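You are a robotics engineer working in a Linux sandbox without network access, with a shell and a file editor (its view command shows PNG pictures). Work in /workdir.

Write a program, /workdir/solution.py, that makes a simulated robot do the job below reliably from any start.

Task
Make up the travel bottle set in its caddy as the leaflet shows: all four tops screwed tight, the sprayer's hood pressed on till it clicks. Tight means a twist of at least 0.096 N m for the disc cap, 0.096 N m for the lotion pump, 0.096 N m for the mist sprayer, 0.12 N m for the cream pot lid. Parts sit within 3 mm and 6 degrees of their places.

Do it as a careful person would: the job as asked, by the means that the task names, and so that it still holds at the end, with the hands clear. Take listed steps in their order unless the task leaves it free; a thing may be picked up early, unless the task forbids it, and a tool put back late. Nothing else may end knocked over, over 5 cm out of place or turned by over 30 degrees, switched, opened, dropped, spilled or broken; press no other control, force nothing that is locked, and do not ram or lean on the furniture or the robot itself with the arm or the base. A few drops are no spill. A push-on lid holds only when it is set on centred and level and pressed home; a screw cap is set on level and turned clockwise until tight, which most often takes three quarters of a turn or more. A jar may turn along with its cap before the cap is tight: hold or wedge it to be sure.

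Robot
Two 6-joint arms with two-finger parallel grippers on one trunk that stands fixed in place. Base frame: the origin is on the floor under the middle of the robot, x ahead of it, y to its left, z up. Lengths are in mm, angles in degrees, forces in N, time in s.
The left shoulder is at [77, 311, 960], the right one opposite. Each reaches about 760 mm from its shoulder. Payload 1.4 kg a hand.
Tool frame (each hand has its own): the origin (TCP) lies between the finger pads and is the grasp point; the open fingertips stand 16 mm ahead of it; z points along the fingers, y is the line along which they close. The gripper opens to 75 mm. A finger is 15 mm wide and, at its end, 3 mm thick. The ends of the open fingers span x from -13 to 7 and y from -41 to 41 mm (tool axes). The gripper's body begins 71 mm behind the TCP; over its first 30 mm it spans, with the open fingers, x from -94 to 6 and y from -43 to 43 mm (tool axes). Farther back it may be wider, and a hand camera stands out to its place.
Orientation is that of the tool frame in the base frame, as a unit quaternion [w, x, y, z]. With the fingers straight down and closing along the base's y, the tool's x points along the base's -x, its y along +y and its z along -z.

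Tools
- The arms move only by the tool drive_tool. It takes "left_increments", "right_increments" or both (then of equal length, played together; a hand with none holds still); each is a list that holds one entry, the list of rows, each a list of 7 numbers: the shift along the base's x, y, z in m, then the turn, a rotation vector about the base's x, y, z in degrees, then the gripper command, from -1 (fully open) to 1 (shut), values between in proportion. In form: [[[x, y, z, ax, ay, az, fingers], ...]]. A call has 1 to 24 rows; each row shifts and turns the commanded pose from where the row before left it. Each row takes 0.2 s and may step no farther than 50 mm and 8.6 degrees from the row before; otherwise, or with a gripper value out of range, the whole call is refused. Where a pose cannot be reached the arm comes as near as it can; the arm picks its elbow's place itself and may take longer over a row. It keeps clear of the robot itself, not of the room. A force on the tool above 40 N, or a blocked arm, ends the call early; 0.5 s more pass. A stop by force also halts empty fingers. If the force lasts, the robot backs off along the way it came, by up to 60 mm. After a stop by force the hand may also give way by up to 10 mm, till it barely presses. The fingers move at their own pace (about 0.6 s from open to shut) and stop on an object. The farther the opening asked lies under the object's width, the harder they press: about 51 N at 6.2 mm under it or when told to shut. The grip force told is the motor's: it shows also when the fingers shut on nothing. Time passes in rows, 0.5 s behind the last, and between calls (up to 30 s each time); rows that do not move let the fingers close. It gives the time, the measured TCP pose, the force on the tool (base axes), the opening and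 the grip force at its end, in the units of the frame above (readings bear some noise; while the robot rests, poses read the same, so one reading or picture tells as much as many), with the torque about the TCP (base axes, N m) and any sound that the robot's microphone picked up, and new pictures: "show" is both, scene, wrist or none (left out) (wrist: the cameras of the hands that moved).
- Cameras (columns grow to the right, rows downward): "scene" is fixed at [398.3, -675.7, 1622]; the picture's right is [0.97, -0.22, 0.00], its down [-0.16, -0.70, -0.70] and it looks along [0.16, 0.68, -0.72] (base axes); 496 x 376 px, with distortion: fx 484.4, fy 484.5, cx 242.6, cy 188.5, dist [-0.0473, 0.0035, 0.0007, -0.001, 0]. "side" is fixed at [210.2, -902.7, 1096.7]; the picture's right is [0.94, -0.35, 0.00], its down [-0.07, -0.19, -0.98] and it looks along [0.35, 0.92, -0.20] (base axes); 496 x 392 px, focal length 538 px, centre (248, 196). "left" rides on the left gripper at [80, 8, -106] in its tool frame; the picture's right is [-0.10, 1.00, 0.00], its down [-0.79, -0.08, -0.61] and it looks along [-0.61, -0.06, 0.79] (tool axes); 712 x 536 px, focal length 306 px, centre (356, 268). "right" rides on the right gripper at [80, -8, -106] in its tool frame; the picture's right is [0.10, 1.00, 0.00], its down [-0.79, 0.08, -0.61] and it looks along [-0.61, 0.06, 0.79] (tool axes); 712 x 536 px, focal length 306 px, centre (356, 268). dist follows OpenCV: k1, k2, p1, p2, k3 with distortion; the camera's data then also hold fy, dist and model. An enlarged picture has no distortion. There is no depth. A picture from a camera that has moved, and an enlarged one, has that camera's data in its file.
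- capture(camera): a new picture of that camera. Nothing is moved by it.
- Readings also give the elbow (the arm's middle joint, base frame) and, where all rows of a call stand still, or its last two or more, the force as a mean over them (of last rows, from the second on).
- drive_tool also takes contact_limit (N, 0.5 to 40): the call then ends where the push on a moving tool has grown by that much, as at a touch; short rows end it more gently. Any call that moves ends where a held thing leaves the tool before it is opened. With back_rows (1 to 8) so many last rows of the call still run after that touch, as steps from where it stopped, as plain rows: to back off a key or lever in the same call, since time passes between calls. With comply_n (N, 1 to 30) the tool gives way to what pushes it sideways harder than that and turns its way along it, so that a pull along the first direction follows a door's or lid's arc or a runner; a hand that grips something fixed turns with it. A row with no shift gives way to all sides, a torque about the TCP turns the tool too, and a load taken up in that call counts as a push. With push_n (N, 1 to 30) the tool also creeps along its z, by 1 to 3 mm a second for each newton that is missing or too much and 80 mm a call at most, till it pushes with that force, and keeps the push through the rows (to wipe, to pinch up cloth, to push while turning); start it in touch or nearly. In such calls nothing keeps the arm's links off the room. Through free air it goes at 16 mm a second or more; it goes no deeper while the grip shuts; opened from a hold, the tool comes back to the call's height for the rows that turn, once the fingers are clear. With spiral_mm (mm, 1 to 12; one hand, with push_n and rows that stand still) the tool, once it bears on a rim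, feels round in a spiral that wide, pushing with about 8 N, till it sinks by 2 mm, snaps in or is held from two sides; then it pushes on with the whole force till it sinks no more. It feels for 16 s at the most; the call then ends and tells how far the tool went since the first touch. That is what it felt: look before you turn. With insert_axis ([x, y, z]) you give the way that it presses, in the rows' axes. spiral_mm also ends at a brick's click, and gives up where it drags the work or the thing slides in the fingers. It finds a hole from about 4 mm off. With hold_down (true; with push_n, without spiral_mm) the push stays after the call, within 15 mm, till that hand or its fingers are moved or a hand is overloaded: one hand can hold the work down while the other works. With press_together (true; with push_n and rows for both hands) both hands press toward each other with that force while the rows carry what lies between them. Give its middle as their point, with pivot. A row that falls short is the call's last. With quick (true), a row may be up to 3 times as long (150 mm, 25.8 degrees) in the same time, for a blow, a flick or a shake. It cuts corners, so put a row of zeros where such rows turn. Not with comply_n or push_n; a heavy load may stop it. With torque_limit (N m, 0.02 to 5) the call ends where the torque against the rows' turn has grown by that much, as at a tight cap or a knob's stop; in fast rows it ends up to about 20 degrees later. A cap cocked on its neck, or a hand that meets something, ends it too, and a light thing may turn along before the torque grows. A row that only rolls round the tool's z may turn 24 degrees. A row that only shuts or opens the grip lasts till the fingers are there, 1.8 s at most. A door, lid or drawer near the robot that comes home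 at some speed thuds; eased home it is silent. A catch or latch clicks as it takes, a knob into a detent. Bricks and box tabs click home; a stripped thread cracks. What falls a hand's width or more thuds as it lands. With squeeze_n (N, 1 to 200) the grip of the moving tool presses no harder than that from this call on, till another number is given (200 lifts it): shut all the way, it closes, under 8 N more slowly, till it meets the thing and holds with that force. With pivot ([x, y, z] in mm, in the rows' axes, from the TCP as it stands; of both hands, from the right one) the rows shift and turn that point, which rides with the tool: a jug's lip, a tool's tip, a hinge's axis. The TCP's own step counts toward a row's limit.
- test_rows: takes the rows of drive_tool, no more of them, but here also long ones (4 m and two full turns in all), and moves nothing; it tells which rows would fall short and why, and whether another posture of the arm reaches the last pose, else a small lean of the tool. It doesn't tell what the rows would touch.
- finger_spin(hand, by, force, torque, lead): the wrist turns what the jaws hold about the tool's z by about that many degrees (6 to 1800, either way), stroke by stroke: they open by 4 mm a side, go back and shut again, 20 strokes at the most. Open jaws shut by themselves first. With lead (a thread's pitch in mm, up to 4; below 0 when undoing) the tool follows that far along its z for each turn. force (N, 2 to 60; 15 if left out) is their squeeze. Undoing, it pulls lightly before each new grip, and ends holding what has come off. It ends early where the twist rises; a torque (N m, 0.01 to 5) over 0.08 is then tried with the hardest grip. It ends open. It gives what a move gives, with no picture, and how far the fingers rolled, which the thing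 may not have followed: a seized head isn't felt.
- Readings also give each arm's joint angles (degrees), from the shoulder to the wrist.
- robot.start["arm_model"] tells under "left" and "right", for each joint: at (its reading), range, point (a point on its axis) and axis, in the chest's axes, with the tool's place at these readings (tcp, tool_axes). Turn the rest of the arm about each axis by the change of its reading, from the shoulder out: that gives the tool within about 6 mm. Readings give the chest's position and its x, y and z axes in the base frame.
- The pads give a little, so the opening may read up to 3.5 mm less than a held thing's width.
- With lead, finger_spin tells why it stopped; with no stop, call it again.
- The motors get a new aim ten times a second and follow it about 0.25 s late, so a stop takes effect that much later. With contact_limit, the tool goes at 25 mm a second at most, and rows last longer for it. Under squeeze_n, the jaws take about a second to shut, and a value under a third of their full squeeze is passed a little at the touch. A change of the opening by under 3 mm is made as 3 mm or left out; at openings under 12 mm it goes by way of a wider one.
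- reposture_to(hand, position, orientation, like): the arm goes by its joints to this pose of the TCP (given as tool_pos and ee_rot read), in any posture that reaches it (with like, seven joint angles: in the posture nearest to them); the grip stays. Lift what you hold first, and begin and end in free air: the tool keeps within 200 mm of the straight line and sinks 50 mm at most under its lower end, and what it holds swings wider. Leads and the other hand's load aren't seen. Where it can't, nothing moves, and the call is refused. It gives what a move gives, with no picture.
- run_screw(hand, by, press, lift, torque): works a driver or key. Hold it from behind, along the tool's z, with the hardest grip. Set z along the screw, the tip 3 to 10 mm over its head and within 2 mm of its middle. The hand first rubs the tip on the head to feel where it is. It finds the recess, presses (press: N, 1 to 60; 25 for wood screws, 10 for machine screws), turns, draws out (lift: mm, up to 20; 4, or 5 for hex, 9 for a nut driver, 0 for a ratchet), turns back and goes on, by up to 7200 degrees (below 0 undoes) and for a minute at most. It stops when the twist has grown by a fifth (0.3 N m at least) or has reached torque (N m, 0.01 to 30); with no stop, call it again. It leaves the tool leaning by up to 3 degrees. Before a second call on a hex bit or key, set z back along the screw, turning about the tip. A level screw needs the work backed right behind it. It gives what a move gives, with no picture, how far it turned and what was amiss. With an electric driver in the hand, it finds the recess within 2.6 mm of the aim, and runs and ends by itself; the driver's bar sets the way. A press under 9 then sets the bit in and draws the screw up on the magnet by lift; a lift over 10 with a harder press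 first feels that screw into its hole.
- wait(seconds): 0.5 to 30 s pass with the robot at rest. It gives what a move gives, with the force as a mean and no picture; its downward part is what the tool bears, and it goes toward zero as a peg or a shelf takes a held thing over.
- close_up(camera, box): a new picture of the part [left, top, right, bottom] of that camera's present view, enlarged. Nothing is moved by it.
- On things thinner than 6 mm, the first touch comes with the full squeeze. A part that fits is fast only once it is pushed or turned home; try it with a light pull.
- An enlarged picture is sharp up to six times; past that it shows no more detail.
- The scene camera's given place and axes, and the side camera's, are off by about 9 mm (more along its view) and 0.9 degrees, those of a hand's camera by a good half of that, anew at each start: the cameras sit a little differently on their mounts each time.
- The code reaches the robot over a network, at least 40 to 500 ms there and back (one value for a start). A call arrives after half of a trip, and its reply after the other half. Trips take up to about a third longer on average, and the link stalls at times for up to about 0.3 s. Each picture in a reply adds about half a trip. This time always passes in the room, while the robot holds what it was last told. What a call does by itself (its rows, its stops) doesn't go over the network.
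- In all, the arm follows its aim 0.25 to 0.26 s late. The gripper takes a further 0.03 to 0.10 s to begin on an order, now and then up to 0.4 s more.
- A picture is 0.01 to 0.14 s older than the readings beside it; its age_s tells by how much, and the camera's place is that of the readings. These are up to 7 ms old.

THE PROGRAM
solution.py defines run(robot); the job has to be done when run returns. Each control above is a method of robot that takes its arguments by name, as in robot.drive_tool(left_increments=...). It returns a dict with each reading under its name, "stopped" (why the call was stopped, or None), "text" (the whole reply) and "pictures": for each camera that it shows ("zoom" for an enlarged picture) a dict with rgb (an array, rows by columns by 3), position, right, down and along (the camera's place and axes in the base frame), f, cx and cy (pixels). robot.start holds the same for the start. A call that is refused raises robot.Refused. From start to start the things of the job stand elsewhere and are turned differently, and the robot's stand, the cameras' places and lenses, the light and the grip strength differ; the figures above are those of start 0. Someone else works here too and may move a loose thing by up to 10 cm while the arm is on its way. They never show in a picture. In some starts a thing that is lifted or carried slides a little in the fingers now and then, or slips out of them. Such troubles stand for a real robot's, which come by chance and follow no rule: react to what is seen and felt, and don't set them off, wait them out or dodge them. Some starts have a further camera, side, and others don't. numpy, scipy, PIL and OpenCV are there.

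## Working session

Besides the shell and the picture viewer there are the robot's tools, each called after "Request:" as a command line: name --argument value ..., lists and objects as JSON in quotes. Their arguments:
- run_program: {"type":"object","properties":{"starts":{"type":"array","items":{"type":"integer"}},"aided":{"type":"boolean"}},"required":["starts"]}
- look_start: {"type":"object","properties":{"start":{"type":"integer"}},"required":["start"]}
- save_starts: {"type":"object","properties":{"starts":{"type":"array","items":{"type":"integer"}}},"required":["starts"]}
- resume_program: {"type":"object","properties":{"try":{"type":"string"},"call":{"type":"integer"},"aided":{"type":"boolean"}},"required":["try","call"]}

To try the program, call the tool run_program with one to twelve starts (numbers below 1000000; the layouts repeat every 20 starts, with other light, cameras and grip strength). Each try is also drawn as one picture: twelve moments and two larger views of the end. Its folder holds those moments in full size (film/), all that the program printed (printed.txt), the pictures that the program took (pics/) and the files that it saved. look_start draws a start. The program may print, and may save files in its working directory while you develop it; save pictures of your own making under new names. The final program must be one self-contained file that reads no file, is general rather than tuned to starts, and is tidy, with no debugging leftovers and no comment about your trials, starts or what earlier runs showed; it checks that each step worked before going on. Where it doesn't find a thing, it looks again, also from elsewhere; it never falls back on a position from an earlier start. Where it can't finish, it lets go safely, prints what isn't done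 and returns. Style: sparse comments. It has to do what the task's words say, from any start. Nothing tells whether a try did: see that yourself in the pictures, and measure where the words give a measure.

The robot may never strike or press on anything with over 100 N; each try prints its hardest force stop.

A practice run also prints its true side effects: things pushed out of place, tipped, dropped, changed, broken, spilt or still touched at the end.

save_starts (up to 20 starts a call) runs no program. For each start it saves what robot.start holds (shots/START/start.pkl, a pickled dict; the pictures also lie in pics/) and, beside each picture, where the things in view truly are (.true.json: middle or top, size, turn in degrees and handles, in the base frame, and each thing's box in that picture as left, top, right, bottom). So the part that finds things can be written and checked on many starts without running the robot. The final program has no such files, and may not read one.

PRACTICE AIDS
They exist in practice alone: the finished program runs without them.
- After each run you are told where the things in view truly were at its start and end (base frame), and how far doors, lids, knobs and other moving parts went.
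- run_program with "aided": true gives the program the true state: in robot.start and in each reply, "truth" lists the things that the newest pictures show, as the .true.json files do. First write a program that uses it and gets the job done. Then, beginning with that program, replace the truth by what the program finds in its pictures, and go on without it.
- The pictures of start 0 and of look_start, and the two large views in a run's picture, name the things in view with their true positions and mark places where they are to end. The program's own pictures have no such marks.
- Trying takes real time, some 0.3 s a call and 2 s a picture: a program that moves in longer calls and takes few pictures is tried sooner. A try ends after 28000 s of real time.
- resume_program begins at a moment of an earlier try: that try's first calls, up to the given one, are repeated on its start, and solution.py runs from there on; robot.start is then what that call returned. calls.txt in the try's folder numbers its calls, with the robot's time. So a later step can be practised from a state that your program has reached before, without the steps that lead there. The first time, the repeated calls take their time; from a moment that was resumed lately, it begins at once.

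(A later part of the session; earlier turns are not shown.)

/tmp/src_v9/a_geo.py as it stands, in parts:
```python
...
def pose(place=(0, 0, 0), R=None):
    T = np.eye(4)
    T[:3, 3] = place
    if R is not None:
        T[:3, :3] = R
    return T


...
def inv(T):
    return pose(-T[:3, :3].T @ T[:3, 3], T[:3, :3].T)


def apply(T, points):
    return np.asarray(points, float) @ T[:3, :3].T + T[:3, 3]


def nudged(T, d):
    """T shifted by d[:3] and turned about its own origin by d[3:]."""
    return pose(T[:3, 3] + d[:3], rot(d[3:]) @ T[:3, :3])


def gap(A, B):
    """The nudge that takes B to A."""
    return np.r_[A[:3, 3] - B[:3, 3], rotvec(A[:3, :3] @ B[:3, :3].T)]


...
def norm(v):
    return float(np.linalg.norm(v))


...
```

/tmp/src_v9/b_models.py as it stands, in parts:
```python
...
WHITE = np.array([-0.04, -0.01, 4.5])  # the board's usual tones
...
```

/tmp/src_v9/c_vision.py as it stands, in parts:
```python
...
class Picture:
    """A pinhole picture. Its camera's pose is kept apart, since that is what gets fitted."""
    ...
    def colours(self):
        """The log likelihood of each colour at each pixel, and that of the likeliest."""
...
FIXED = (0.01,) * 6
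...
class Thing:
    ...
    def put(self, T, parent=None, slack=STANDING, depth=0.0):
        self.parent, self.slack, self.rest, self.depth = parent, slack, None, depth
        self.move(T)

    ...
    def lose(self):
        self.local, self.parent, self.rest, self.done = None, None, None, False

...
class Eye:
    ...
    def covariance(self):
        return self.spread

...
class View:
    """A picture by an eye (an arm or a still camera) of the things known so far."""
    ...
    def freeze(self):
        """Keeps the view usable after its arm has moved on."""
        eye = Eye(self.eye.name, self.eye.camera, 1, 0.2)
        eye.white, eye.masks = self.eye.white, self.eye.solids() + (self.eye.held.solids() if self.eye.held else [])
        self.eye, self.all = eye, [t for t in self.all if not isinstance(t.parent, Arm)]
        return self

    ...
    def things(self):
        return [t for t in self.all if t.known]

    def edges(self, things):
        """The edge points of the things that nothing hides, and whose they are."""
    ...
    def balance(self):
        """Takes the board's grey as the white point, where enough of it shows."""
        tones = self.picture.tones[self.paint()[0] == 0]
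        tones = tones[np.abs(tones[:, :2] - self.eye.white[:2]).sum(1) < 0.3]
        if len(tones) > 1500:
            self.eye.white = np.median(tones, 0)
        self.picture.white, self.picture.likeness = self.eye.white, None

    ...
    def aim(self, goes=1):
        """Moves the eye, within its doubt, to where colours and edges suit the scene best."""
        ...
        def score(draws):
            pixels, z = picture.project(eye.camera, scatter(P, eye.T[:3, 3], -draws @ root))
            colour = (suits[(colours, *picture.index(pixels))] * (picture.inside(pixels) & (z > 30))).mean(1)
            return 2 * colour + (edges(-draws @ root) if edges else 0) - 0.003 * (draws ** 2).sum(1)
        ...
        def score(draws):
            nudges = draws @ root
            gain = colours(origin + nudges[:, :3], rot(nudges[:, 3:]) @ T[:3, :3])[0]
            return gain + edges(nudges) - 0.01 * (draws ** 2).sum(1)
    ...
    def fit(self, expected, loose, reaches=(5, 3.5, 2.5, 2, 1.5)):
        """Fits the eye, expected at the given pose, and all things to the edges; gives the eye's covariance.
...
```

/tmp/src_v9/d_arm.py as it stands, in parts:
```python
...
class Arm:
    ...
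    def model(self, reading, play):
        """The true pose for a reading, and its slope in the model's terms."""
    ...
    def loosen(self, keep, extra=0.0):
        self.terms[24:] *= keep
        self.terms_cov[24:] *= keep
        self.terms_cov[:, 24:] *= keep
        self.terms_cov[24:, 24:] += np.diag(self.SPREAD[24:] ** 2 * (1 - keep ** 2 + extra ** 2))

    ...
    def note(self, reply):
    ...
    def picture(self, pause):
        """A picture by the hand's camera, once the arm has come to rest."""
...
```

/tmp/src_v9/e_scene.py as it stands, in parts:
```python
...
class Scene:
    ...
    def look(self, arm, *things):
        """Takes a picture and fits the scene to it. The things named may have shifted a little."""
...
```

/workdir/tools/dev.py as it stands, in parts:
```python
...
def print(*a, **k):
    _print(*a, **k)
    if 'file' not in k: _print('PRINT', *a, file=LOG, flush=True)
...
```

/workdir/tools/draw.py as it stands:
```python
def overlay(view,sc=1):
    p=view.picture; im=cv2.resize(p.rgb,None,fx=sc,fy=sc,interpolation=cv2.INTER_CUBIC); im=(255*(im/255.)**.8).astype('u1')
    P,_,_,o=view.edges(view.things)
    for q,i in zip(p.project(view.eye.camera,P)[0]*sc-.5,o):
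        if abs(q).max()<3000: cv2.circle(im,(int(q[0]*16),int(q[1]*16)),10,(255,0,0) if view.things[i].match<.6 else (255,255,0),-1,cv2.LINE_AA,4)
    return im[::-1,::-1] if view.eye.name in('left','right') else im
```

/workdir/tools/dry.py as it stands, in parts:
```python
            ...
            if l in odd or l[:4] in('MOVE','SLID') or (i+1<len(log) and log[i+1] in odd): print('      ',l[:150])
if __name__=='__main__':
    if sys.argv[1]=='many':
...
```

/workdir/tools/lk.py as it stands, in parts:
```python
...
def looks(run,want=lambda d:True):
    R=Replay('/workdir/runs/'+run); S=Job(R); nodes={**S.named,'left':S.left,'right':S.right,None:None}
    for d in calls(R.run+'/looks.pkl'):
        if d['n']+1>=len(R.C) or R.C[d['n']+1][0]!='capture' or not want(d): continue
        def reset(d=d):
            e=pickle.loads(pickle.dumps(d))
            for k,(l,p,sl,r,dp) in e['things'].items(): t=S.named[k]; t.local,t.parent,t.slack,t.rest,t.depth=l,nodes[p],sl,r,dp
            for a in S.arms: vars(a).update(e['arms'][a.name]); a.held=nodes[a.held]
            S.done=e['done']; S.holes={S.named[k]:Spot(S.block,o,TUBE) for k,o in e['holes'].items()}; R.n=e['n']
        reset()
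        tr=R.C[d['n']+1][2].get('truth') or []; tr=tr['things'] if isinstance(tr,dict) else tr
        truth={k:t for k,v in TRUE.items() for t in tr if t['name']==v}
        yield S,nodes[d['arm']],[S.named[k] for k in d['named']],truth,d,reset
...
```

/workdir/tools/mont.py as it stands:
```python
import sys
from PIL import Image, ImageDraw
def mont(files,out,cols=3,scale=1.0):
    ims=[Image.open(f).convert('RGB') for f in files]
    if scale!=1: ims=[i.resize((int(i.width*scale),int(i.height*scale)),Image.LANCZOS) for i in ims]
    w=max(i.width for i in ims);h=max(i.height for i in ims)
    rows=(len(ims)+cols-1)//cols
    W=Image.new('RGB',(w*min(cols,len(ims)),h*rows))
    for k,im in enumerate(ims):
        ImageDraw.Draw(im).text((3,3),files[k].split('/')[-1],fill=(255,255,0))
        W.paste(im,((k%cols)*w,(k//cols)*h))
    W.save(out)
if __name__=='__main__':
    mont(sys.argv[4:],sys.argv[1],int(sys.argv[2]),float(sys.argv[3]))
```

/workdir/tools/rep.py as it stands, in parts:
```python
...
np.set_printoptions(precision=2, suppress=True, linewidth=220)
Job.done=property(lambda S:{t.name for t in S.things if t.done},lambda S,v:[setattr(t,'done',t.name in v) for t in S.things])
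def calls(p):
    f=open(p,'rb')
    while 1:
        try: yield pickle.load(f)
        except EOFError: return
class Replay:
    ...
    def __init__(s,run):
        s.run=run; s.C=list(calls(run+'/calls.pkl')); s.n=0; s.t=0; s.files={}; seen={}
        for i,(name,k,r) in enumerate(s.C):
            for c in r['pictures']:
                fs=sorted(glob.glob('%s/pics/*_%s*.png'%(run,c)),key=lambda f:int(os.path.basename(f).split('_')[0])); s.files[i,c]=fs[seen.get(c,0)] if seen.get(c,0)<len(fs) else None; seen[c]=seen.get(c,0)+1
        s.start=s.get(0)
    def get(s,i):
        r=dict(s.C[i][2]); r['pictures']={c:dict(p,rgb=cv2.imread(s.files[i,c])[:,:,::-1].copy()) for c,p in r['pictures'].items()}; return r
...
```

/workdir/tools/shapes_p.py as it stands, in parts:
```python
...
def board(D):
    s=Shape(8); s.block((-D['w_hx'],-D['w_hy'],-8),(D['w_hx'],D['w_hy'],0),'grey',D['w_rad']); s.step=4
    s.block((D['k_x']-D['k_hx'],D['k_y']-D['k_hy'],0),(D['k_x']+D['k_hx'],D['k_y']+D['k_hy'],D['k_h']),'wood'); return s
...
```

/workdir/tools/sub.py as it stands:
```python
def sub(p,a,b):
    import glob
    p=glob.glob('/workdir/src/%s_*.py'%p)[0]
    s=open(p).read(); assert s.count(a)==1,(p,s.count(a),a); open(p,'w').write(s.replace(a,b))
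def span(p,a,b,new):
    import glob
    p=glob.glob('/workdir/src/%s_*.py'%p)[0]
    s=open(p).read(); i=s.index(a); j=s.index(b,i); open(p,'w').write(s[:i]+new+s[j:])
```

Request:
run_program --starts '[71]' --aided true

```text
start 71: the program ran to its end; ended at 242 s after 75 calls; force stops 0; side effects: none; picture: runs/029_start71/film.png
truly, at the start (base frame, mm): green refill bottle middle [500.0, 235.0, 792.0], turned -90.0 degrees; orange refill bottle middle [500.0, 160.0, 792.0], turned -90.0 degrees; blue refill bottle middle [500.0, 85.0, 792.0], turned -90.0 degrees; pink cream pot middle [500.0, 5.0, 773.0], turned -90.0 degrees; disc cap middle [490.0, -75.0, 760.0], turned -90.0 degrees; lotion pump middle [656.0, -110.0, 803.0], turned -90.0 degrees; mist sprayer middle [660.0, -185.0, 802.0], turned -90.0 degrees; sprayer hood middle [555.0, -185.0, 761.0], turned 180.0 degrees; cream pot lid middle [480.0, -160.0, 756.0], turned -90.0 degrees; grey work board middle [575.0, 25.0, 777.0], turned -90.0 degrees
truly, at the end (base frame, mm): green refill bottle middle [500.0, 235.0, 792.0], turned -90.0 degrees; orange refill bottle middle [500.0, 160.0, 792.0], turned -90.0 degrees; blue refill bottle middle [500.0, 85.0, 792.0], turned -90.0 degrees; pink cream pot middle [500.0, 5.0, 773.0], turned -90.0 degrees; disc cap middle [490.0, -75.0, 760.0], turned -90.0 degrees; lotion pump middle [656.0, -110.0, 803.0], turned -90.0 degrees; mist sprayer middle [660.0, -185.0, 802.0], turned -90.0 degrees; sprayer hood middle [555.0, -185.0, 761.0], turned 180.0 degrees; cream pot lid middle [480.0, -160.0, 756.0], turned -90.0 degrees; bottle caddy middle [655.0, 110.0, 765.0], turned -90.0 degrees; grey work board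 middle [575.0, 25.0, 777.0], turned -90.0 degrees; bottle leaflet middle [879.0, -16.0, 873.0], turned -82.0 degrees
```

```bash
cd /workdir; cut -c1-250 runs/029_start71/log.txt | head -50; for d in runs/02[5-7]_*; do echo -n "$(head -30 $d/calls.txt | grep -c wait) "; done; diff -r /tmp/src_v8 src
```

```text
fingers left 75 1.00 [  81.66    3.7  -104.95]
fingers left 0 1.00 [  81.69    3.47 -104.97]
fingers right 75 1.00 [ 80.57  -3.1  -98.62]
fingers right 0 1.00 [ 80.59  -3.22 -98.6 ]
board [543.4   26.07 755.34   0.35] [0.71]
#13 t=26 look left innov [-12.19  -5.57  -3.84   1.87  -1.12   1.7 ] all 0.82 board:0.83/150 5.5s
#15 t=32 look left innov [-3.36 -6.64 13.39  1.29  1.89  0.45] all 0.66 board:0.65/88 2.4s
      poor look 0.49
      poor look 0.51
#21 t=44 look left innov [-0.76 -1.81 -3.11 -0.7  -0.98  0.77] all 0.66 board:0.64/45 11.3s
   search caddy 2.10 [635. 125.   0.]
   search block 1.55 [645. -95.  -0.]
   search green 1.49 [499. 235.   0.]
   search orange 1.09 [499. 163.   0.]
   search blue 1.14 [499.  91.  -0.]
   search pot 1.24 [499.  13.  -0.]
   search disc 0.86 [493. -59.  -0.]
   search lid 2.34 [751. 169.  -8.]
   search hood 1.78 [ 547. -149.   -0.]
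   search sprayer -0.14 [ 627.69 -133.79   65.4 ]
   search pump -1.00 True
   review caddy 0.72/2.9 0.46/2216 block 0.42/3.4 0.41/536 green 0.53/2.3 0.46/612 orange 0.46/2.3 0.44/667 blue 0.47/2.4 0.43/659 pot 0.51/2.8 0.45/821 disc 0.40/3.0 0.60/338 lid 0.79/3.0 0.47/455 hood 0.64/3.1 0.61/467
#23 t=78 look left innov [ 0.77 -3.97  4.79  0.37  0.2   0.67] all 0.58 board:0.51/131 caddy:0.56/621 block:0.49/158 orange:0.40/210 lid:0.41/154 4.8s
      poor look 0.52
      poor look 0.52
      poor look 0.54
#29 t=90 look left innov [-0.1   0.02 -0.19 -0.   -0.    0.  ] all 0.52 board:0.64/75 caddy:0.56/809 block:0.36/187 green:0.48/149 orange:0.38/215 blue:0.53/210 lid:0.39/158 hood:0.40/155 15.8s
      poor look 0.49
      poor look 0.48
      poor look 0.47
#35 t=109 look left innov [-0.2  -0.01 -0.27  0.1   0.11  0.03] all 0.48 board:0.29/35 caddy:0.53/793 block:0.37/175 green:0.47/241 orange:0.34/243 blue:0.48/208 pot:0.44/263 disc:0.60/112 lid:0.43/147 hood:0.56/155 13.5s
#38 t=123 look right innov [-9.07  7.87  3.55 -0.3   0.75  1.29] all 0.56 board:0.59/108 block:0.31/173 green:0.49/220 lid:0.59/81 hood:0.13/156 5.6s
      poor look 0.50
      poor look 0.49
      poor look 0.50
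#44 t=140 look right innov [ 0.11 -0.39  0.5   0.    0.   -0.  ] all 0.49 board:0.47/64 caddy:0.56/793 block:0.29/178 green:0.44/156 orange:0.52/181 blue:0.52/237 pot:0.58/300 lid:0.35/155 hood:0.18/154 14.7s
      poor look 0.49
      poor look 0.49
      poor look 0.51
#50 t=157 look right innov [-0.15 -0.02 -0.24 -0.14  0.11 -0.01] all 0.49 board:1.00/14 caddy:0.49/797 block:0.42/169 green:0.33/63 orange:0.47/241 blue:0.48/242 pot:0.52/268 lid:0.49/146 hood:0.25/156 12.9s
   review caddy 0.71/6.0 0.50/4451 block 0.36/6.7 0.37/1087 green 0.57/4.1 0.53/1042 orange 0.60/5.0 0.54/1337 blue 0.64/5.2 0.57/1368 pot 0.66/5.6 0.58/1646 disc 0.59/5.9 0.70/678 lid 0.68/5.7 0.48/852 hood 0.19/6.0 0.37/932
   search block 2.93 [ 655. -115.    0.]
   search hood 2.81 [ 553. -167.    0.]
   search sprayer -1.00 True
   search pump -1.00 True
   review caddy 0.71/6.0 0.52/4461 block 0.42/6.7 0.33/1079 green 0.54/4.1 0.58/1052 orange 0.63/5.1 0.57/1310 blue 0.66/5.3 0.54/1348 pot 0.71/5.6 0.63/1652 disc 0.66/5.9 0.74/677 lid 0.66/5.6 0.46/891 hood 0.44/6.0 0.42/934
#52 t=174 look right innov [-6.75 -5.66  6.9   0.83 -1.18 -0.36] all 0.62 board:0.49/117 caddy:0.53/743 lid:0.48/153 hood:0.56/156 2.9s
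#54 t=181 look right innov [-5.21 -3.26  0.56 -0.34 -1.06 -0.3 ] all 0.63 board:0.56/102 green:0.59/157 lid:0.46/85 hood:0.39/155 2.7s
      poor look 0.46
      poor look 0.48
3 4 5 0 0 0 0 0 6 0 3 3 0 6 0 1 3 0 3 0 6 0 0 6 0 1 4 0 0 0 diff -r /tmp/src_v8/a_geo.py src/a_geo.py
91,94d90
< def lean_of(T):
<     return np.degrees(np.arccos(np.clip(T[2, 2], -1, 1)))
< 
< 
213c209
<         colours = np.concatenate([[list(COLOURS).index(s.colour)] * len(skin[0]) for s, skin in zip(self.solids, skins)])
---
>         colours = np.repeat([list(COLOURS).index(s.colour) for s in self.solids], [len(skin[0]) for skin in skins])
diff -r /tmp/src_v8/b_models.py src/b_models.py
149c149,150
<     stalk = Solid(np.vstack([camera + grid((-8, 8), (-10, 10), (-25, -8)), grid((-5,), (-10, 10), (-150, -115))]), 'finger')
---
>     ends = camera + grid((-8, 8), (-10, 10), (-25, -8)), grid((-5,), (-10, 10), (-150, -115))
>     stalk = Solid(np.vstack(ends), 'finger')
diff -r /tmp/src_v8/c_vision.py src/c_vision.py
196c196
<     def learn(self, expected, covariance):
---
>     def learn(self, covariance):
247c247,248
<             inner = np.clip(apply(inv(T), points), np.r_[margin - np.array(BOARD[:2]), 0], np.r_[np.array(BOARD[:2]) - margin, 0])
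---
>             limit = np.array([BOARD[0] - margin, BOARD[1] - margin, 0])
>             inner = np.clip(apply(inv(T), points), -limit, limit)
diff -r /tmp/src_v8/d_arm.py src/d_arm.py
35c35,36
<     return angles, np.array([UP, side, side, side, swing, R[:, 2]]), np.array([shoulder, hinge, elbow, knuckle, wrist, wrist])
---
>     axes = np.array([UP, side, side, side, swing, R[:, 2]])
>     return angles, axes, np.array([shoulder, hinge, elbow, knuckle, wrist, wrist])
124c125
<     def learn(self, expected, covariance):
---
>     def learn(self, covariance):
diff -r /tmp/src_v8/e_scene.py src/e_scene.py
53c53
<                 arm.learn(expected, covariance)
---
>                 arm.learn(covariance)
148c148
<             eye.learn(expected, View(eye, picture, [fingers]).fit(expected, [fingers], (7, 5, 4, 3, 2, 2)))
---
>             eye.learn(View(eye, picture, [fingers]).fit(expected, [fingers], (7, 5, 4, 3, 2, 2)))
diff -r /tmp/src_v8/g_handle.py src/g_handle.py
208d207
<         held, best = view.state(), (max(thing.match - 0.08 if thing.match > 0.8 else thing.match + 0.08, 0.6), thing.rest)
210a210,211
>         to_beat = max(thing.match - 0.08 if thing.match > 0.8 else thing.match + 0.08, 0.6)
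>         held, best = view.state(), (to_beat, thing.rest)
```

```bash
cd /workdir; ls runs/029_start71/ov | tr '\n' ' '; P=runs/029_start71/ov; python tools/mont.py /tmp/m.png 2 1 $P/013.jpg $P/015.jpg $P/021.jpg $P/038.jpg; cat runs/029_start71/pics/017_left.json; for r in 027_start60 027_start63 027_start66; do grep -E "^fingers|^board|^#[12][0-9] " runs/$r/log.txt | cut -c1-150; done
```

```text
013.jpg 015.jpg 021.jpg 023.jpg 029.jpg 035.jpg 038.jpg 044.jpg 050.jpg 052.jpg 054.jpg 060.jpg 067.jpg 069.jpg 075.jpg {"position": [288.0, 194.5, 1077.4], "right": [0.4274, 0.9038, 0.0205], "down": [0.5614, -0.283, 0.7777], "along": [0.7086, -0.3209, -0.6284], "f": 306.3, "cx": 356.0, "cy": 268.0, "age_s": 0.034}fingers left 75 1.00 [  85.66   11.14 -105.61]
fingers left 0 1.00 [  85.69   10.99 -105.66]
fingers right 75 1.00 [  76.2    -2.41 -101.85]
fingers right 0 1.00 [  76.33   -2.3  -101.67]
board [573.22  22.9  748.07  -0.77] [0.73]
#19 t=26 look left innov [ 2.1   3.9   3.64  0.95  0.82 -0.2 ] all 0.97 board:1.00/187 9.2s
#27 t=36 look left innov [-0.44 -3.02  0.4  -0.26  0.17 -0.1 ] all 0.96 board:1.00/128 8.5s
#29 t=40 look left innov [ 1.4  -1.47 -0.57  0.09 -0.08 -0.1 ] all 0.91 board:0.97/68 3.3s
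fingers left 75 0.99 [  78.15    7.76 -109.53]
fingers left 0 1.00 [  78.23    7.67 -109.47]
fingers right 75 1.00 [  83.27   -7.19 -107.34]
fingers right 0 1.00 [  83.35   -7.07 -107.27]
board [568.77  16.22 759.69   0.02] [0.74]
#19 t=25 look left innov [-5.64 -9.02 17.1  -0.21 -0.84  3.47] all 0.97 board:1.00/184 18.6s
#27 t=35 look left innov [-0.13 -2.21 -0.06 -0.15  0.25  0.02] all 0.96 board:1.00/131 9.7s
#29 t=39 look left innov [ 0.1  -1.21  0.01 -0.2  -0.05 -0.14] all 0.91 board:0.97/69 7.9s
fingers left 75 1.00 [ 74.49   4.23 -95.47]
fingers left 0 1.00 [ 74.55   4.44 -95.36]
fingers right 75 1.00 [  76.43  -10.49 -106.8 ]
fingers right 0 1.00 [  76.41  -10.79 -106.76]
board [575.43  34.23 733.74  -0.36] [0.67]
#13 t=24 look left innov [  4.76  18.61 -12.43   1.13   3.17  -1.6 ] all 0.97 board:1.00/180 11.9s
#15 t=30 look left innov [-0.74 -1.86  1.45 -0.25  0.19 -0.01] all 0.96 board:1.00/115 5.5s
#19 t=36 look left innov [ 1.53 -0.32 -0.36  0.41 -0.1  -0.04] all 0.92 board:0.98/66 7.3s
#29 t=79 look left innov [ 0.14 -0.25  0.27  0.01 -0.06  0.02] all 0.86 board:0.99/207 hood:0.60/156 6.6s
```

View /tmp/m.png

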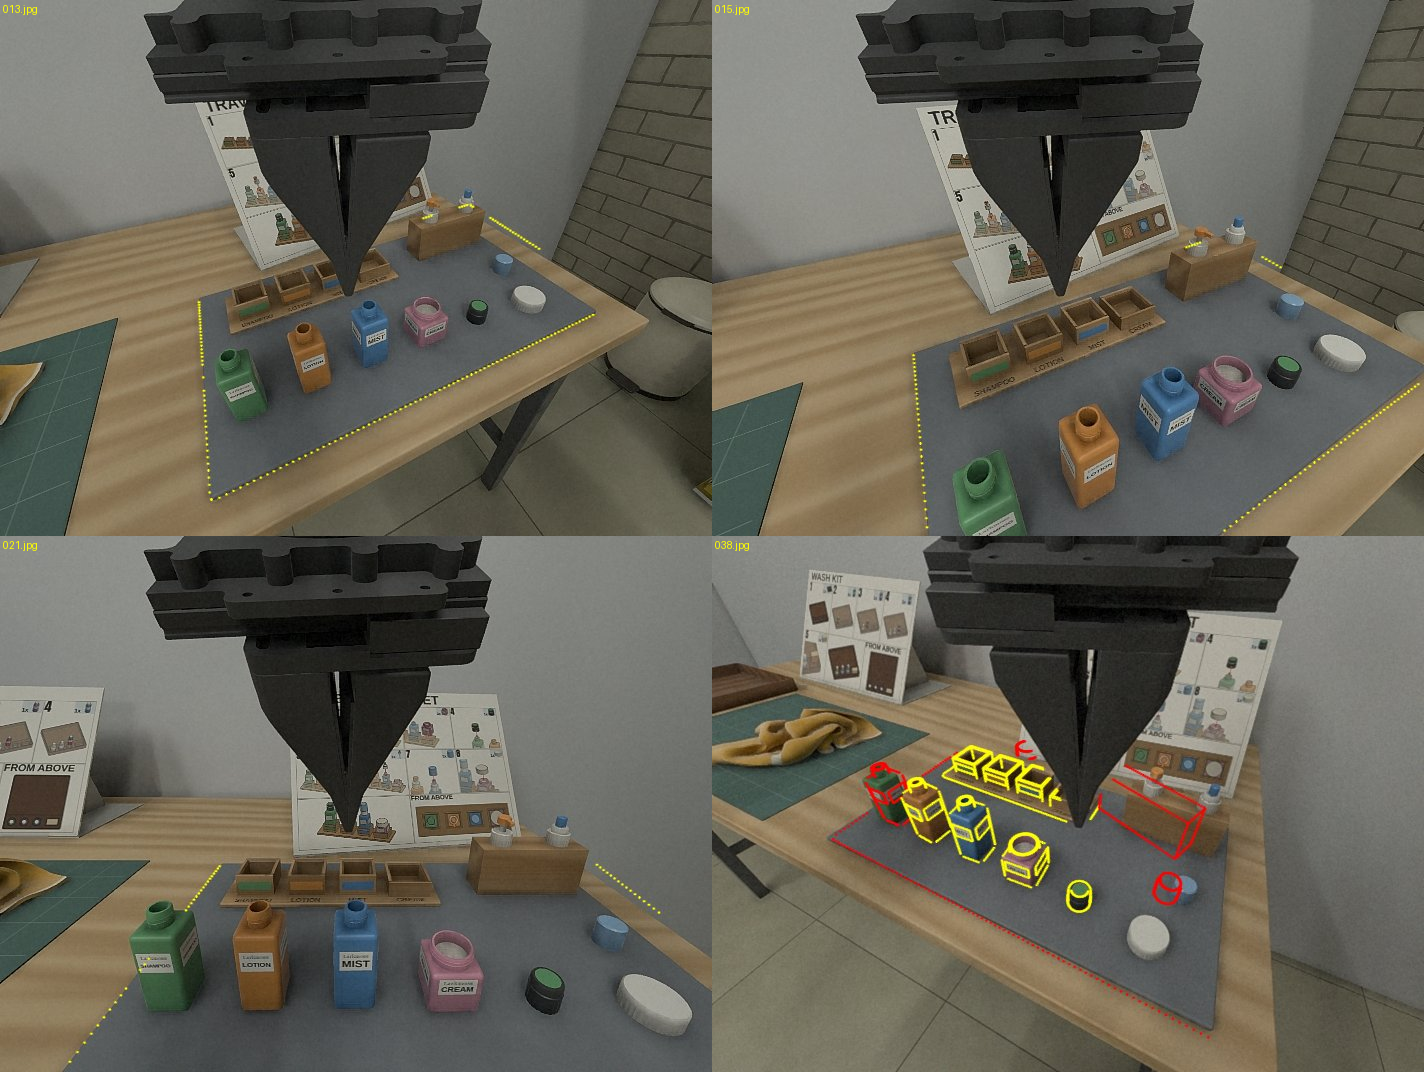

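```bash
cd /workdir; sed -i 's/^Job.done=property/def lean_of(T): return np.degrees(np.arccos(np.clip(T[2, 2], -1, 1)))\nJob.done=property/' tools/rep.py; cat tools/draw.py; cat > /tmp/b1.py <<'E'
import sys; sys.path.insert(0,'/workdir/tools')
from lk import *
import rep
S,arm,named,truth,d,reset=next(looks('029_start71'))
print(np.sqrt(np.diag(arm.covariance())))
_seek=rep.seek
for seed in range(14):
    reset(); view=View(arm,arm.picture(False),S.things); ex=arm.T; view.balance()
    out=[]
    def seek(score,spread,rounds,tries,s):
        r=_seek(score,spread,rounds,tries,seed); out.append(r); return r
    rep.seek=seek
    w0=arm.white.copy()
    t=time.time(); view.aim(1); view.balance(); view.fit(ex,())
    print(seed,'score %.3f'%out[0][1],out[0][0],gap(arm.T,ex),'match %.2f/%d'%(S.board.match,S.board.support),w0,arm.white,'%.1f'%(time.time()-t))
E
python /tmp/b1.py
```

```text
def overlay(view,sc=1):
    p=view.picture; im=cv2.resize(p.rgb,None,fx=sc,fy=sc,interpolation=cv2.INTER_CUBIC); im=(255*(im/255.)**.8).astype('u1')
    P,_,_,o=view.edges(view.things)
    for q,i in zip(p.project(view.eye.camera,P)[0]*sc-.5,o):
        if abs(q).max()<3000: cv2.circle(im,(int(q[0]*16),int(q[1]*16)),10,(255,0,0) if view.things[i].match<.6 else (255,255,0),-1,cv2.LINE_AA,4)
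    return im[::-1,::-1] if view.eye.name in('left','right') else im
[29.45 28.02 27.36  2.49  3.8   3.4 ]
0 score 1.251 [-0.86 -0.09  0.41 -0.04 -1.37  0.6 ] [-12.19  -5.57  -3.84   1.87  -1.12   1.7 ] match 0.83/150 [-0.05  0.01  4.26] [-0.05  0.01  4.26] 0.5
1 score 1.251 [-0.87 -0.08  0.39 -0.07 -1.4   0.59] [-12.2   -5.63  -3.78   1.88  -1.11   1.71] match 0.83/150 [-0.05  0.01  4.26] [-0.05  0.01  4.26] 0.5
2 score 1.249 [-0.88 -0.11  0.41  0.01 -1.46  0.61] [-12.2   -5.58  -3.84   1.87  -1.12   1.71] match 0.83/150 [-0.05  0.01  4.26] [-0.05  0.01  4.26] 0.5
3 score 1.250 [-0.85 -0.04  0.38 -0.13 -1.34  0.54] [-12.17  -5.64  -3.77   1.88  -1.1    1.71] match 0.83/150 [-0.05  0.01  4.26] [-0.05  0.01  4.26] 0.5
4 score 1.250 [-0.86 -0.02  0.35 -0.19 -1.36  0.53] [-12.03  -4.27  -6.14   1.75  -1.29   1.66] match 0.80/152 [-0.05  0.01  4.26] [-0.05  0.01  4.26] 0.5
5 score 1.251 [-0.85 -0.04  0.36 -0.14 -1.38  0.54] [-10.76  -6.45  -5.65   2.17  -0.94   1.81] match 0.83/154 [-0.05  0.01  4.26] [-0.05  0.01  4.26] 0.5
6 score 1.249 [-0.85 -0.    0.34 -0.23 -1.32  0.5 ] [-11.92  -3.76  -7.04   1.7   -1.35   1.65] match 0.81/151 [-0.05  0.01  4.26] [-0.05  0.01  4.26] 0.5
7 score 1.248 [-0.88 -0.16  0.48  0.1  -1.38  0.69] [-12.22  -5.51  -3.87   1.86  -1.12   1.7 ] match 0.83/150 [-0.05  0.01  4.26] [-0.05  0.01  4.26] 0.5
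8 score 1.249 [-0.89 -0.02  0.33 -0.21 -1.47  0.54] [-10.45  -1.12 -12.81   1.53  -1.54   1.59] match 0.82/156 [-0.05  0.01  4.26] [-0.05  0.01  4.26] 0.4
9 score 1.250 [-0.89 -0.07  0.39 -0.1  -1.42  0.58] [-12.22  -5.61  -3.8    1.88  -1.12   1.71] match 0.83/150 [-0.05  0.01  4.26] [-0.05  0.01  4.26] 0.5
10 score 1.248 [-0.87 -0.09  0.43 -0.05 -1.36  0.6 ] [-12.18  -5.63  -3.77   1.88  -1.11   1.71] match 0.83/150 [-0.05  0.01  4.26] [-0.05  0.01  4.26] 0.4
11 score 1.249 [-0.89 -0.06  0.36 -0.11 -1.45  0.57] [-12.05  -6.52  -2.57   1.99  -0.97   1.75] match 0.83/150 [-0.05  0.01  4.26] [-0.05  0.01  4.26] 0.5
12 score 1.249 [-0.88 -0.06  0.36 -0.13 -1.43  0.58] [-12.25  -5.49  -3.91   1.86  -1.13   1.7 ] match 0.83/150 [-0.05  0.01  4.26] [-0.05  0.01  4.26] 0.5
13 score 1.251 [-0.89 -0.09  0.4  -0.05 -1.46  0.6 ] [-12.04  -6.54  -2.58   1.99  -0.97   1.75] match 0.83/150 [-0.05  0.01  4.26] [-0.05  0.01  4.26] 0.5
```

```bash
cd /workdir; cat > /tmp/b2.py <<'E'
import sys; sys.path.insert(0,'/workdir/tools')
from lk import *
import rep
S,arm,named,truth,d,reset=next(looks('029_start71'))
view=View(arm,arm.picture(False),S.things); ex=arm.T; view.balance(); p=view.picture
px=np.array([(199,298),(211,497),(597,313),(485,237)],float); px=np.array([711.5,535.5])-px
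P=apply(S.board.T,[(150,260,-2),(-150,260,-2),(-150,-260,-2),(150,-260,-2)])
K=np.array([[p.f,0,p.centre[0]],[0,p.f,p.centre[1]],[0,0,1]])
ok,r,t=cv2.solvePnP(P,px,K,None,flags=cv2.SOLVEPNP_IPPE)
cam=inv(pose(t[:,0],cv2.Rodrigues(r)[0])); arm.T=cam@inv(arm.mount); view.fit(ex,(),(7,5,3.5,2.5,2,1.5))
good=arm.T; print('true',gap(good,ex),S.board.match,S.board.support)
cv2.imwrite('/tmp/o.png',overlay(view)[:,:,::-1])
arm.T=ex; view.balance()
def seek(score,spread,rounds,tries,s):
    root=np.linalg.cholesky(arm.covariance()).T
    g=gap(good,ex); dr=np.linalg.solve(root.T,g); print('draw',dr,score(dr[None]))
    r=_seek(lambda d:score(d+dr),[.1]*6,8,400,0); print('local',r[0]+dr,r[1])
    r=_seek(score,spread,rounds,tries,s); print('global',r); return r
_seek=rep.seek; rep.seek=seek; view.aim(1)
suits=np.subtract(*p.colours()); suits=np.clip(suits/2.5,-1,0)+1
cv2.imwrite('/tmp/s.png',(np.hstack([suits[0],suits[1]]).astype('f4')*255)[::-1,::-1])
E
python /tmp/b2.py; python tools/mont.py /tmp/m.png 1 1 /tmp/o.png /tmp/s.png
```

```text
true [-30.2    1.51  10.35  -0.56  -3.48   1.1 ] 0.9441340782122905 179
draw [-1.03 -0.01  0.43 -0.47 -1.47  0.51] [1.1]
local [-0.87 -0.09  0.4  -0.04 -1.39  0.6 ] 1.2520055813581363
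global (array([-0.84, -0.04,  0.38, -0.14, -1.34,  0.53]), np.float64(1.2497213086390029))[ WARN:0@0.958] global loadsave.cpp:1063 imwrite_ Unsupported depth image for selected encoder is fallbacked to CV_8U.
```

View /tmp/m.png

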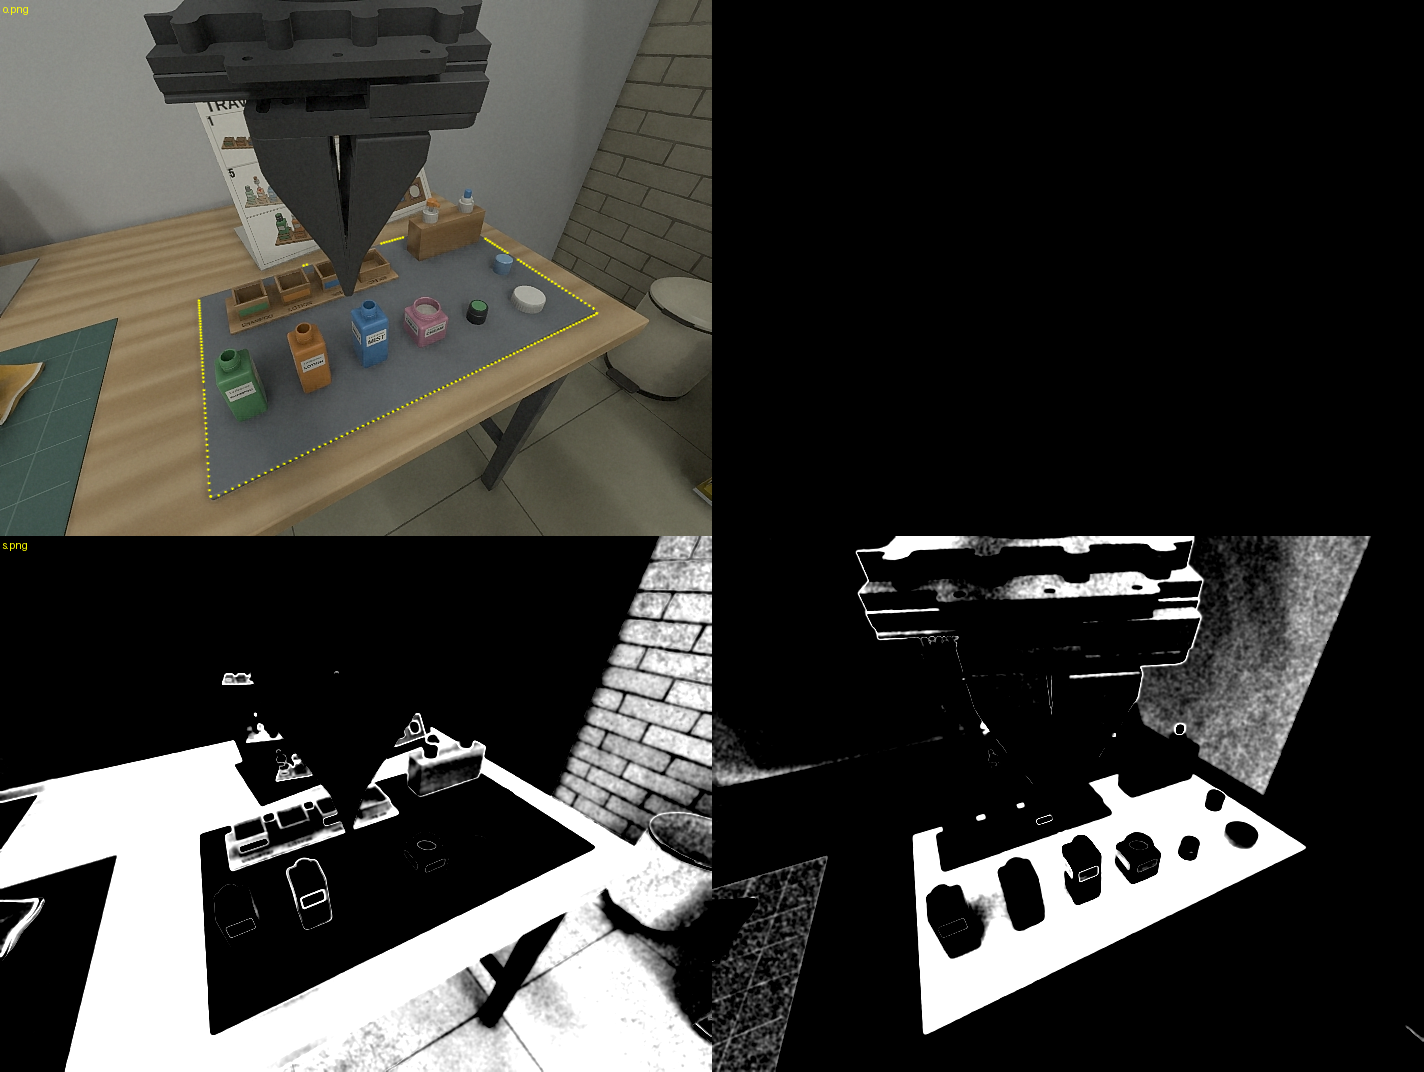

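```bash
cd /workdir; cat > /tmp/b3.py <<'E'
import sys; sys.path.insert(0,'/workdir/tools')
from lk import *
import rep
S,arm,named,truth,d,reset=next(looks('029_start71'))
view=View(arm,arm.picture(False),S.things); ex=arm.T; view.balance(); p=view.picture
view.aim(1); view.balance(); ims=[]
for k,reach in enumerate((5,3.5,2.5,2)):
    print(gap(arm.T,ex),S.board.match,S.board.support)
    cv2.imwrite('/tmp/o%d.png'%k,cv2.resize(overlay(view,2)[400:1060,360:1260,::-1],None,fx=.75,fy=.75))
    view.fit(ex,(),(reach,))
E
python /tmp/b3.py; python tools/mont.py /tmp/m.png 2 1 /tmp/o[0-3].png
```

```text
[-25.87  -1.69   8.57   0.27  -2.92   1.18] 0.0 0
[-9.92 -2.21 -7.4   1.41 -1.07  1.57] 1.0 130
[-11.    -3.95  -4.85   1.67  -0.92   1.63] 0.8471337579617835 157
[-11.51  -4.76  -4.77   1.79  -1.04   1.68] 0.8333333333333334 150
```

View /tmp/m.png

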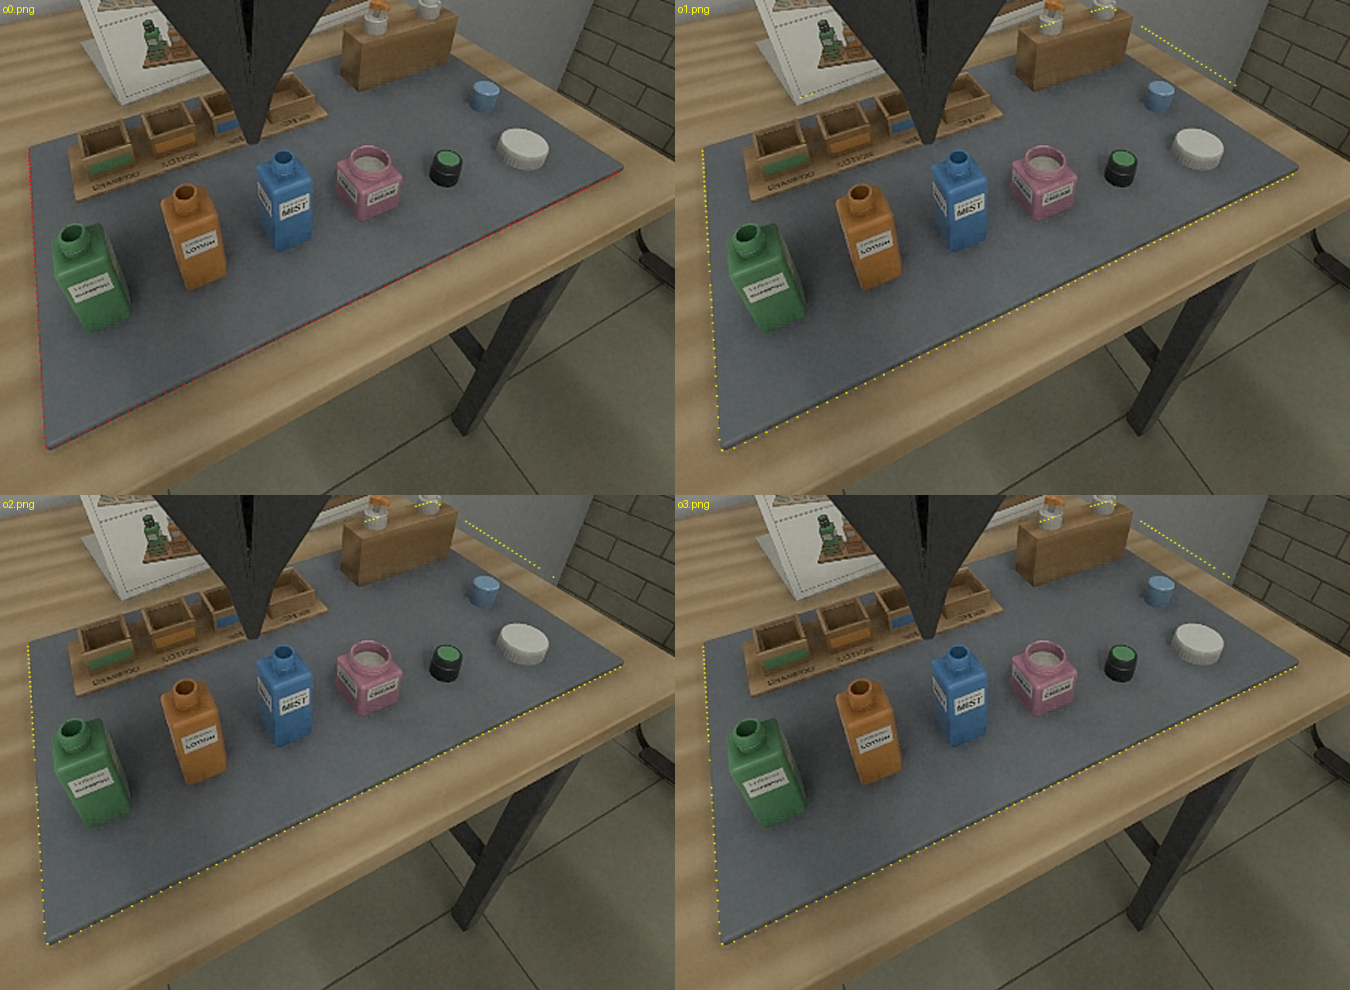

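```bash
cd /workdir; cat > tools/bt.py <<'E'
"""start-up looks on all recorded runs with a disturbed board guess: bt.py part parts tries scale"""
import sys; sys.path.insert(0,'/workdir/tools')
from lk import *
import rep,itertools
def load(run):
    out=[]
    for S,arm,named,truth,d,reset in itertools.islice(looks(run),4):
        if len(out)<3:
            R=S.robot; i=d['n']+1
            while R.C[i+1][0]=='wait' and R.C[i+2][0]=='capture': i+=2
            r=R.get(i)
            if R.C[i-1][0]=='wait': arm.note(R.C[i-1][2])
            out.append((arm.name,arm.reading,arm.play.copy(),arm.opening,arm.mount,r['pictures'][arm.name]))
    return S,out
def boot(S,data,B,find=False):
    for t in S.things: t.lose()
    S.board.put(B,None,FIXED); arm=getattr(S,data[0][0]); arm.terms,arm.terms_cov,arm.white=arm.USUAL.copy(),np.diag(arm.SPREAD**2),WHITE
    res=[]; views=[]
    for name,arm.reading,arm.play,arm.opening,arm.mount,pic in data:
        arm.loosen(.2); arm.T,arm.slope=arm.model(arm.reading,arm.play)
        arm.picture=lambda pause:Picture(pic)
        views.append(S.look(arm).freeze()); res.append((S.board.match,S.board.support,inv(S.board.T)@arm.camera))
    return res,views
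RUNS=[os.path.basename(r) for r in sorted(glob.glob('/workdir/runs/0*_start*')) if int(os.path.basename(r)[:3])>=24 and os.path.exists(r+'/looks.pkl')]
if __name__=='__main__':
    part,parts,tries=map(int,sys.argv[1:4]); scale=float(sys.argv[4])
    for run in RUNS[part::parts]:
        S,data=load(run); B=S.board.T; rng=np.random.default_rng(int(run.split('start')[1])); rs=[]
        for k in range(tries):
            rs.append(boot(S,data,nudged(B,(k>0)*scale*rng.normal(0,1,6)*(15,15,15,0,0,1)))[0])
        best=max(rs,key=lambda r:sum(m*s for m,s,_ in r))
        print(run,' | '.join(' '.join('%.2f/%d'%(m,s) for m,s,_ in r)+' e%.0f'%norm(gap(r[2][2],best[2][2])[:3])+(' BAD' if norm(gap(r[2][2],best[2][2])[:3])>4 or min(m for m,_,_ in r)<.8 else '') for r in rs),flush=True)
E
export OMP_NUM_THREADS=1 OPENBLAS_NUM_THREADS=1; time (python tools/bt.py 0 2 4 1 > /tmp/bt0.txt & python tools/bt.py 1 2 4 1 > /tmp/bt1.txt; wait); cat /tmp/bt[01].txt | wc -l; cat /tmp/bt[01].txt | grep BAD; head -8 /tmp/bt0.txt
```

```text
41
029_start71 0.83/150 0.64/88 0.43/63 e27 BAD | 1.00/120 1.00/144 0.97/74 e1 | 0.83/161 0.75/52 0.40/94 e34 BAD | 1.00/192 1.00/144 0.97/74 e0
024_start21 1.00/184 1.00/124 0.99/69 e0 | 1.00/184 1.00/124 0.99/69 e0 | 0.86/145 0.76/45 0.50/60 e61 BAD | 1.00/184 1.00/124 0.99/69 e0
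024_start20 1.00/178 1.00/141 1.00/67 e0 | 1.00/178 1.00/141 1.00/67 e0 | 1.00/178 1.00/141 0.99/67 e0 | 1.00/178 1.00/141 1.00/67 e0
024_start25 1.00/188 1.00/123 0.96/67 e0 | 1.00/188 1.00/123 0.96/67 e0 | 1.00/188 1.00/123 0.96/67 e0 | 1.00/188 1.00/123 0.96/67 e0
024_start28 1.00/185 1.00/130 0.99/73 e0 | 1.00/185 1.00/130 0.99/73 e0 | 1.00/185 1.00/130 0.99/73 e0 | 1.00/185 1.00/130 0.99/73 e0
024_start31 1.00/170 1.00/125 0.97/71 e0 | 1.00/170 1.00/125 0.97/71 e0 | 1.00/170 1.00/125 0.97/71 e0 | 1.00/170 1.00/125 0.97/71 e0
024_start37 1.00/191 1.00/137 0.97/69 e0 | 1.00/191 1.00/137 0.97/70 e0 | 1.00/191 1.00/137 0.97/70 e0 | 1.00/191 1.00/137 0.97/70 e0
025_start40 1.00/184 1.00/126 0.99/70 e0 | 1.00/184 1.00/126 0.99/70 e0 | 1.00/184 1.00/126 0.99/70 e0 | 1.00/184 1.00/126 0.99/70 e0
025_start42 0.98/179 1.00/130 0.96/71 e2 | 0.98/179 1.00/130 0.97/71 e2 | 1.00/179 1.00/132 0.97/71 e0 | 0.98/179 1.00/130 0.96/71 e2
025_start44 1.00/189 1.00/122 0.99/69 e0 | 1.00/189 1.00/122 0.99/69 e0 | 1.00/189 1.00/122 0.97/69 e0 | 1.00/189 1.00/122 0.99/69 e0
real	6m1.664s
user	10m45.936s
sys	0m8.985s
```

```bash
cd /workdir; cat > /tmp/w.py <<'E'
import sys; sys.path.insert(0,'/workdir/tools')
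from lk import *
for run in sys.argv[1:]:
    C=list(calls('/workdir/runs/'+run+'/calls.pkl')); R={}; M={}
    for i,(name,k,r) in enumerate(C[:34]):
        for a in('left','right'):
            if a+'_tool_pos' in r and name!='capture':
                w,x,y,z=r[a+'_ee_rot']; R[a]=pose(r[a+'_tool_pos'],Rotation.from_quat([x,y,z,w]).as_matrix())
            if a in r['pictures']:
                p=r['pictures'][a]; U,_,V=np.linalg.svd(np.c_[p['right'],p['down'],p['along']]); m=inv(R[a])@pose(p['position'],U@V)
                M.setdefault(a,m); print(run,i,C[i-1][0],a,gap(m,M[a]),a+'_tool_pos' in r)
E
python /tmp/w.py 027_start60 027_start63 | cut -c1-120
```

```text
027_start60 0 drive_tool left [0. 0. 0. 0. 0. 0.] True
027_start60 0 drive_tool right [0. 0. 0. 0. 0. 0.] True
027_start60 3 drive_tool left [-1.3   0.57  0.36  0.11  0.13 -0.06] False
027_start60 5 drive_tool left [-1.38  0.4   0.29  0.01  0.11 -0.1 ] False
027_start60 8 drive_tool right [ 0.75 -0.22 -0.38 -0.09  0.   -0.1 ] False
027_start60 10 drive_tool right [ 0.75 -0.28 -0.56 -0.14 -0.07 -0.08] False
027_start60 13 drive_tool left [-0.04  0.06 -0.01 -0.01  0.05 -0.06] False
027_start60 15 wait left [ 0.05  0.02 -0.03 -0.01  0.05 -0.05] False
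027_start60 17 wait left [-0.02  0.06  0.08 -0.01  0.06 -0.05] False
027_start60 19 wait left [-0.04  0.06 -0.01 -0.01  0.06 -0.04] False
027_start60 21 drive_tool left [-0.08  0.43  0.05  0.07  0.09  0.04] False
027_start60 23 wait left [-0.11  0.43 -0.04  0.07  0.09  0.04] False
027_start60 25 wait left [-0.15  0.34 -0.03  0.07  0.08  0.04] False
027_start60 27 wait left [-0.38  0.49 -0.07  0.09  0.19  0.03] False
027_start60 29 drive_tool left [-0.42  0.05 -0.02 -0.02  0.08  0.02] False
027_start60 33 drive_tool left [-0.54  0.17 -0.18  0.02  0.08  0.02] False
027_start63 0 drive_tool left [0. 0. 0. 0. 0. 0.] True
027_start63 0 drive_tool right [0. 0. 0. 0. 0. 0.] True
027_start63 3 drive_tool left [-0.24 -0.36  1.53 -0.04 -0.09 -0.  ] False
027_start63 5 drive_tool left [-0.46 -0.33  1.39  0.1  -0.01  0.03] False
027_start63 8 drive_tool right [ 0.62 -0.04 -0.31  0.07  0.03  0.06] False
027_start63 10 drive_tool right [ 0.85 -0.11 -0.21  0.06  0.02  0.08] False
027_start63 13 drive_tool left [ 0.46 -0.24  0.28 -0.09 -0.06 -0.05] False
027_start63 15 wait left [ 0.46 -0.24  0.28 -0.08 -0.06 -0.04] False
027_start63 17 wait left [ 0.41 -0.11  0.3  -0.08 -0.07 -0.04] False
027_start63 19 wait left [ 0.37 -0.2   0.3  -0.08 -0.07 -0.03] False
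027_start63 21 drive_tool left [-0.33 -0.35  0.12 -0.06  0.03 -0.02] False
027_start63 23 wait left [-0.33 -0.35  0.12 -0.06  0.03 -0.02] False
027_start63 25 wait left [-0.42 -0.31  0.15 -0.06  0.04 -0.02] False
027_start63 27 wait left [-0.33 -0.35  0.12 -0.06  0.04 -0.02] False
027_start63 29 drive_tool left [-0.28  0.13  0.49 -0.01 -0.11  0.03] False
027_start63 33 drive_tool left [ 0.17  0.16  0.24 -0.08  0.01  0.11] False
```

```bash
cd /workdir; cat > /tmp/e2.py <<'E'
import sys; sys.path.insert(0,'/workdir/tools')
from sub import sub
sub('c','''    def edges(self, things):
        """The edge points of the things that nothing hides, and whose they are."""''','''    def edges(self, things, bare_only=False):
        """The edge points of the things that nothing hides, and whose they are."""''')
sub('c','''        if len(self.things) < len(self.all) and things[0] is self.all[0]:
''','''        if bare_only:
''')
sub('c','''            P, tangents, weights, owner = self.edges(things)
''','''            P, tangents, weights, owner = self.edges(things, bare_only=len(things) < len(self.all))
''')
sub('d','''            d = gap(picture.given, self.reading @ self.given_mount)
''','''            d = gap(picture.given, self.reading @ self.given_mount)
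            self.given_mount = inv(self.reading) @ picture.given
''')
sub('e','''        arm.mount, arm.given_mount = eye.T, inv(arm.reading) @ picture.given
''','''        arm.mount = eye.T
''')
E
python /tmp/e2.py; export OMP_NUM_THREADS=1 OPENBLAS_NUM_THREADS=1; time (python tools/bt.py 0 2 5 1.5 > /tmp/bt0.txt & python tools/bt.py 1 2 5 1.5 > /tmp/bt1.txt; wait); cat /tmp/bt[01].txt | wc -l; cat /tmp/bt[01].txt | grep -E "BAD|start71|start21"
```

```text
Still running in the background as job /tmp/bash_jobs.1000/ba801411532c (pid 12865).
```

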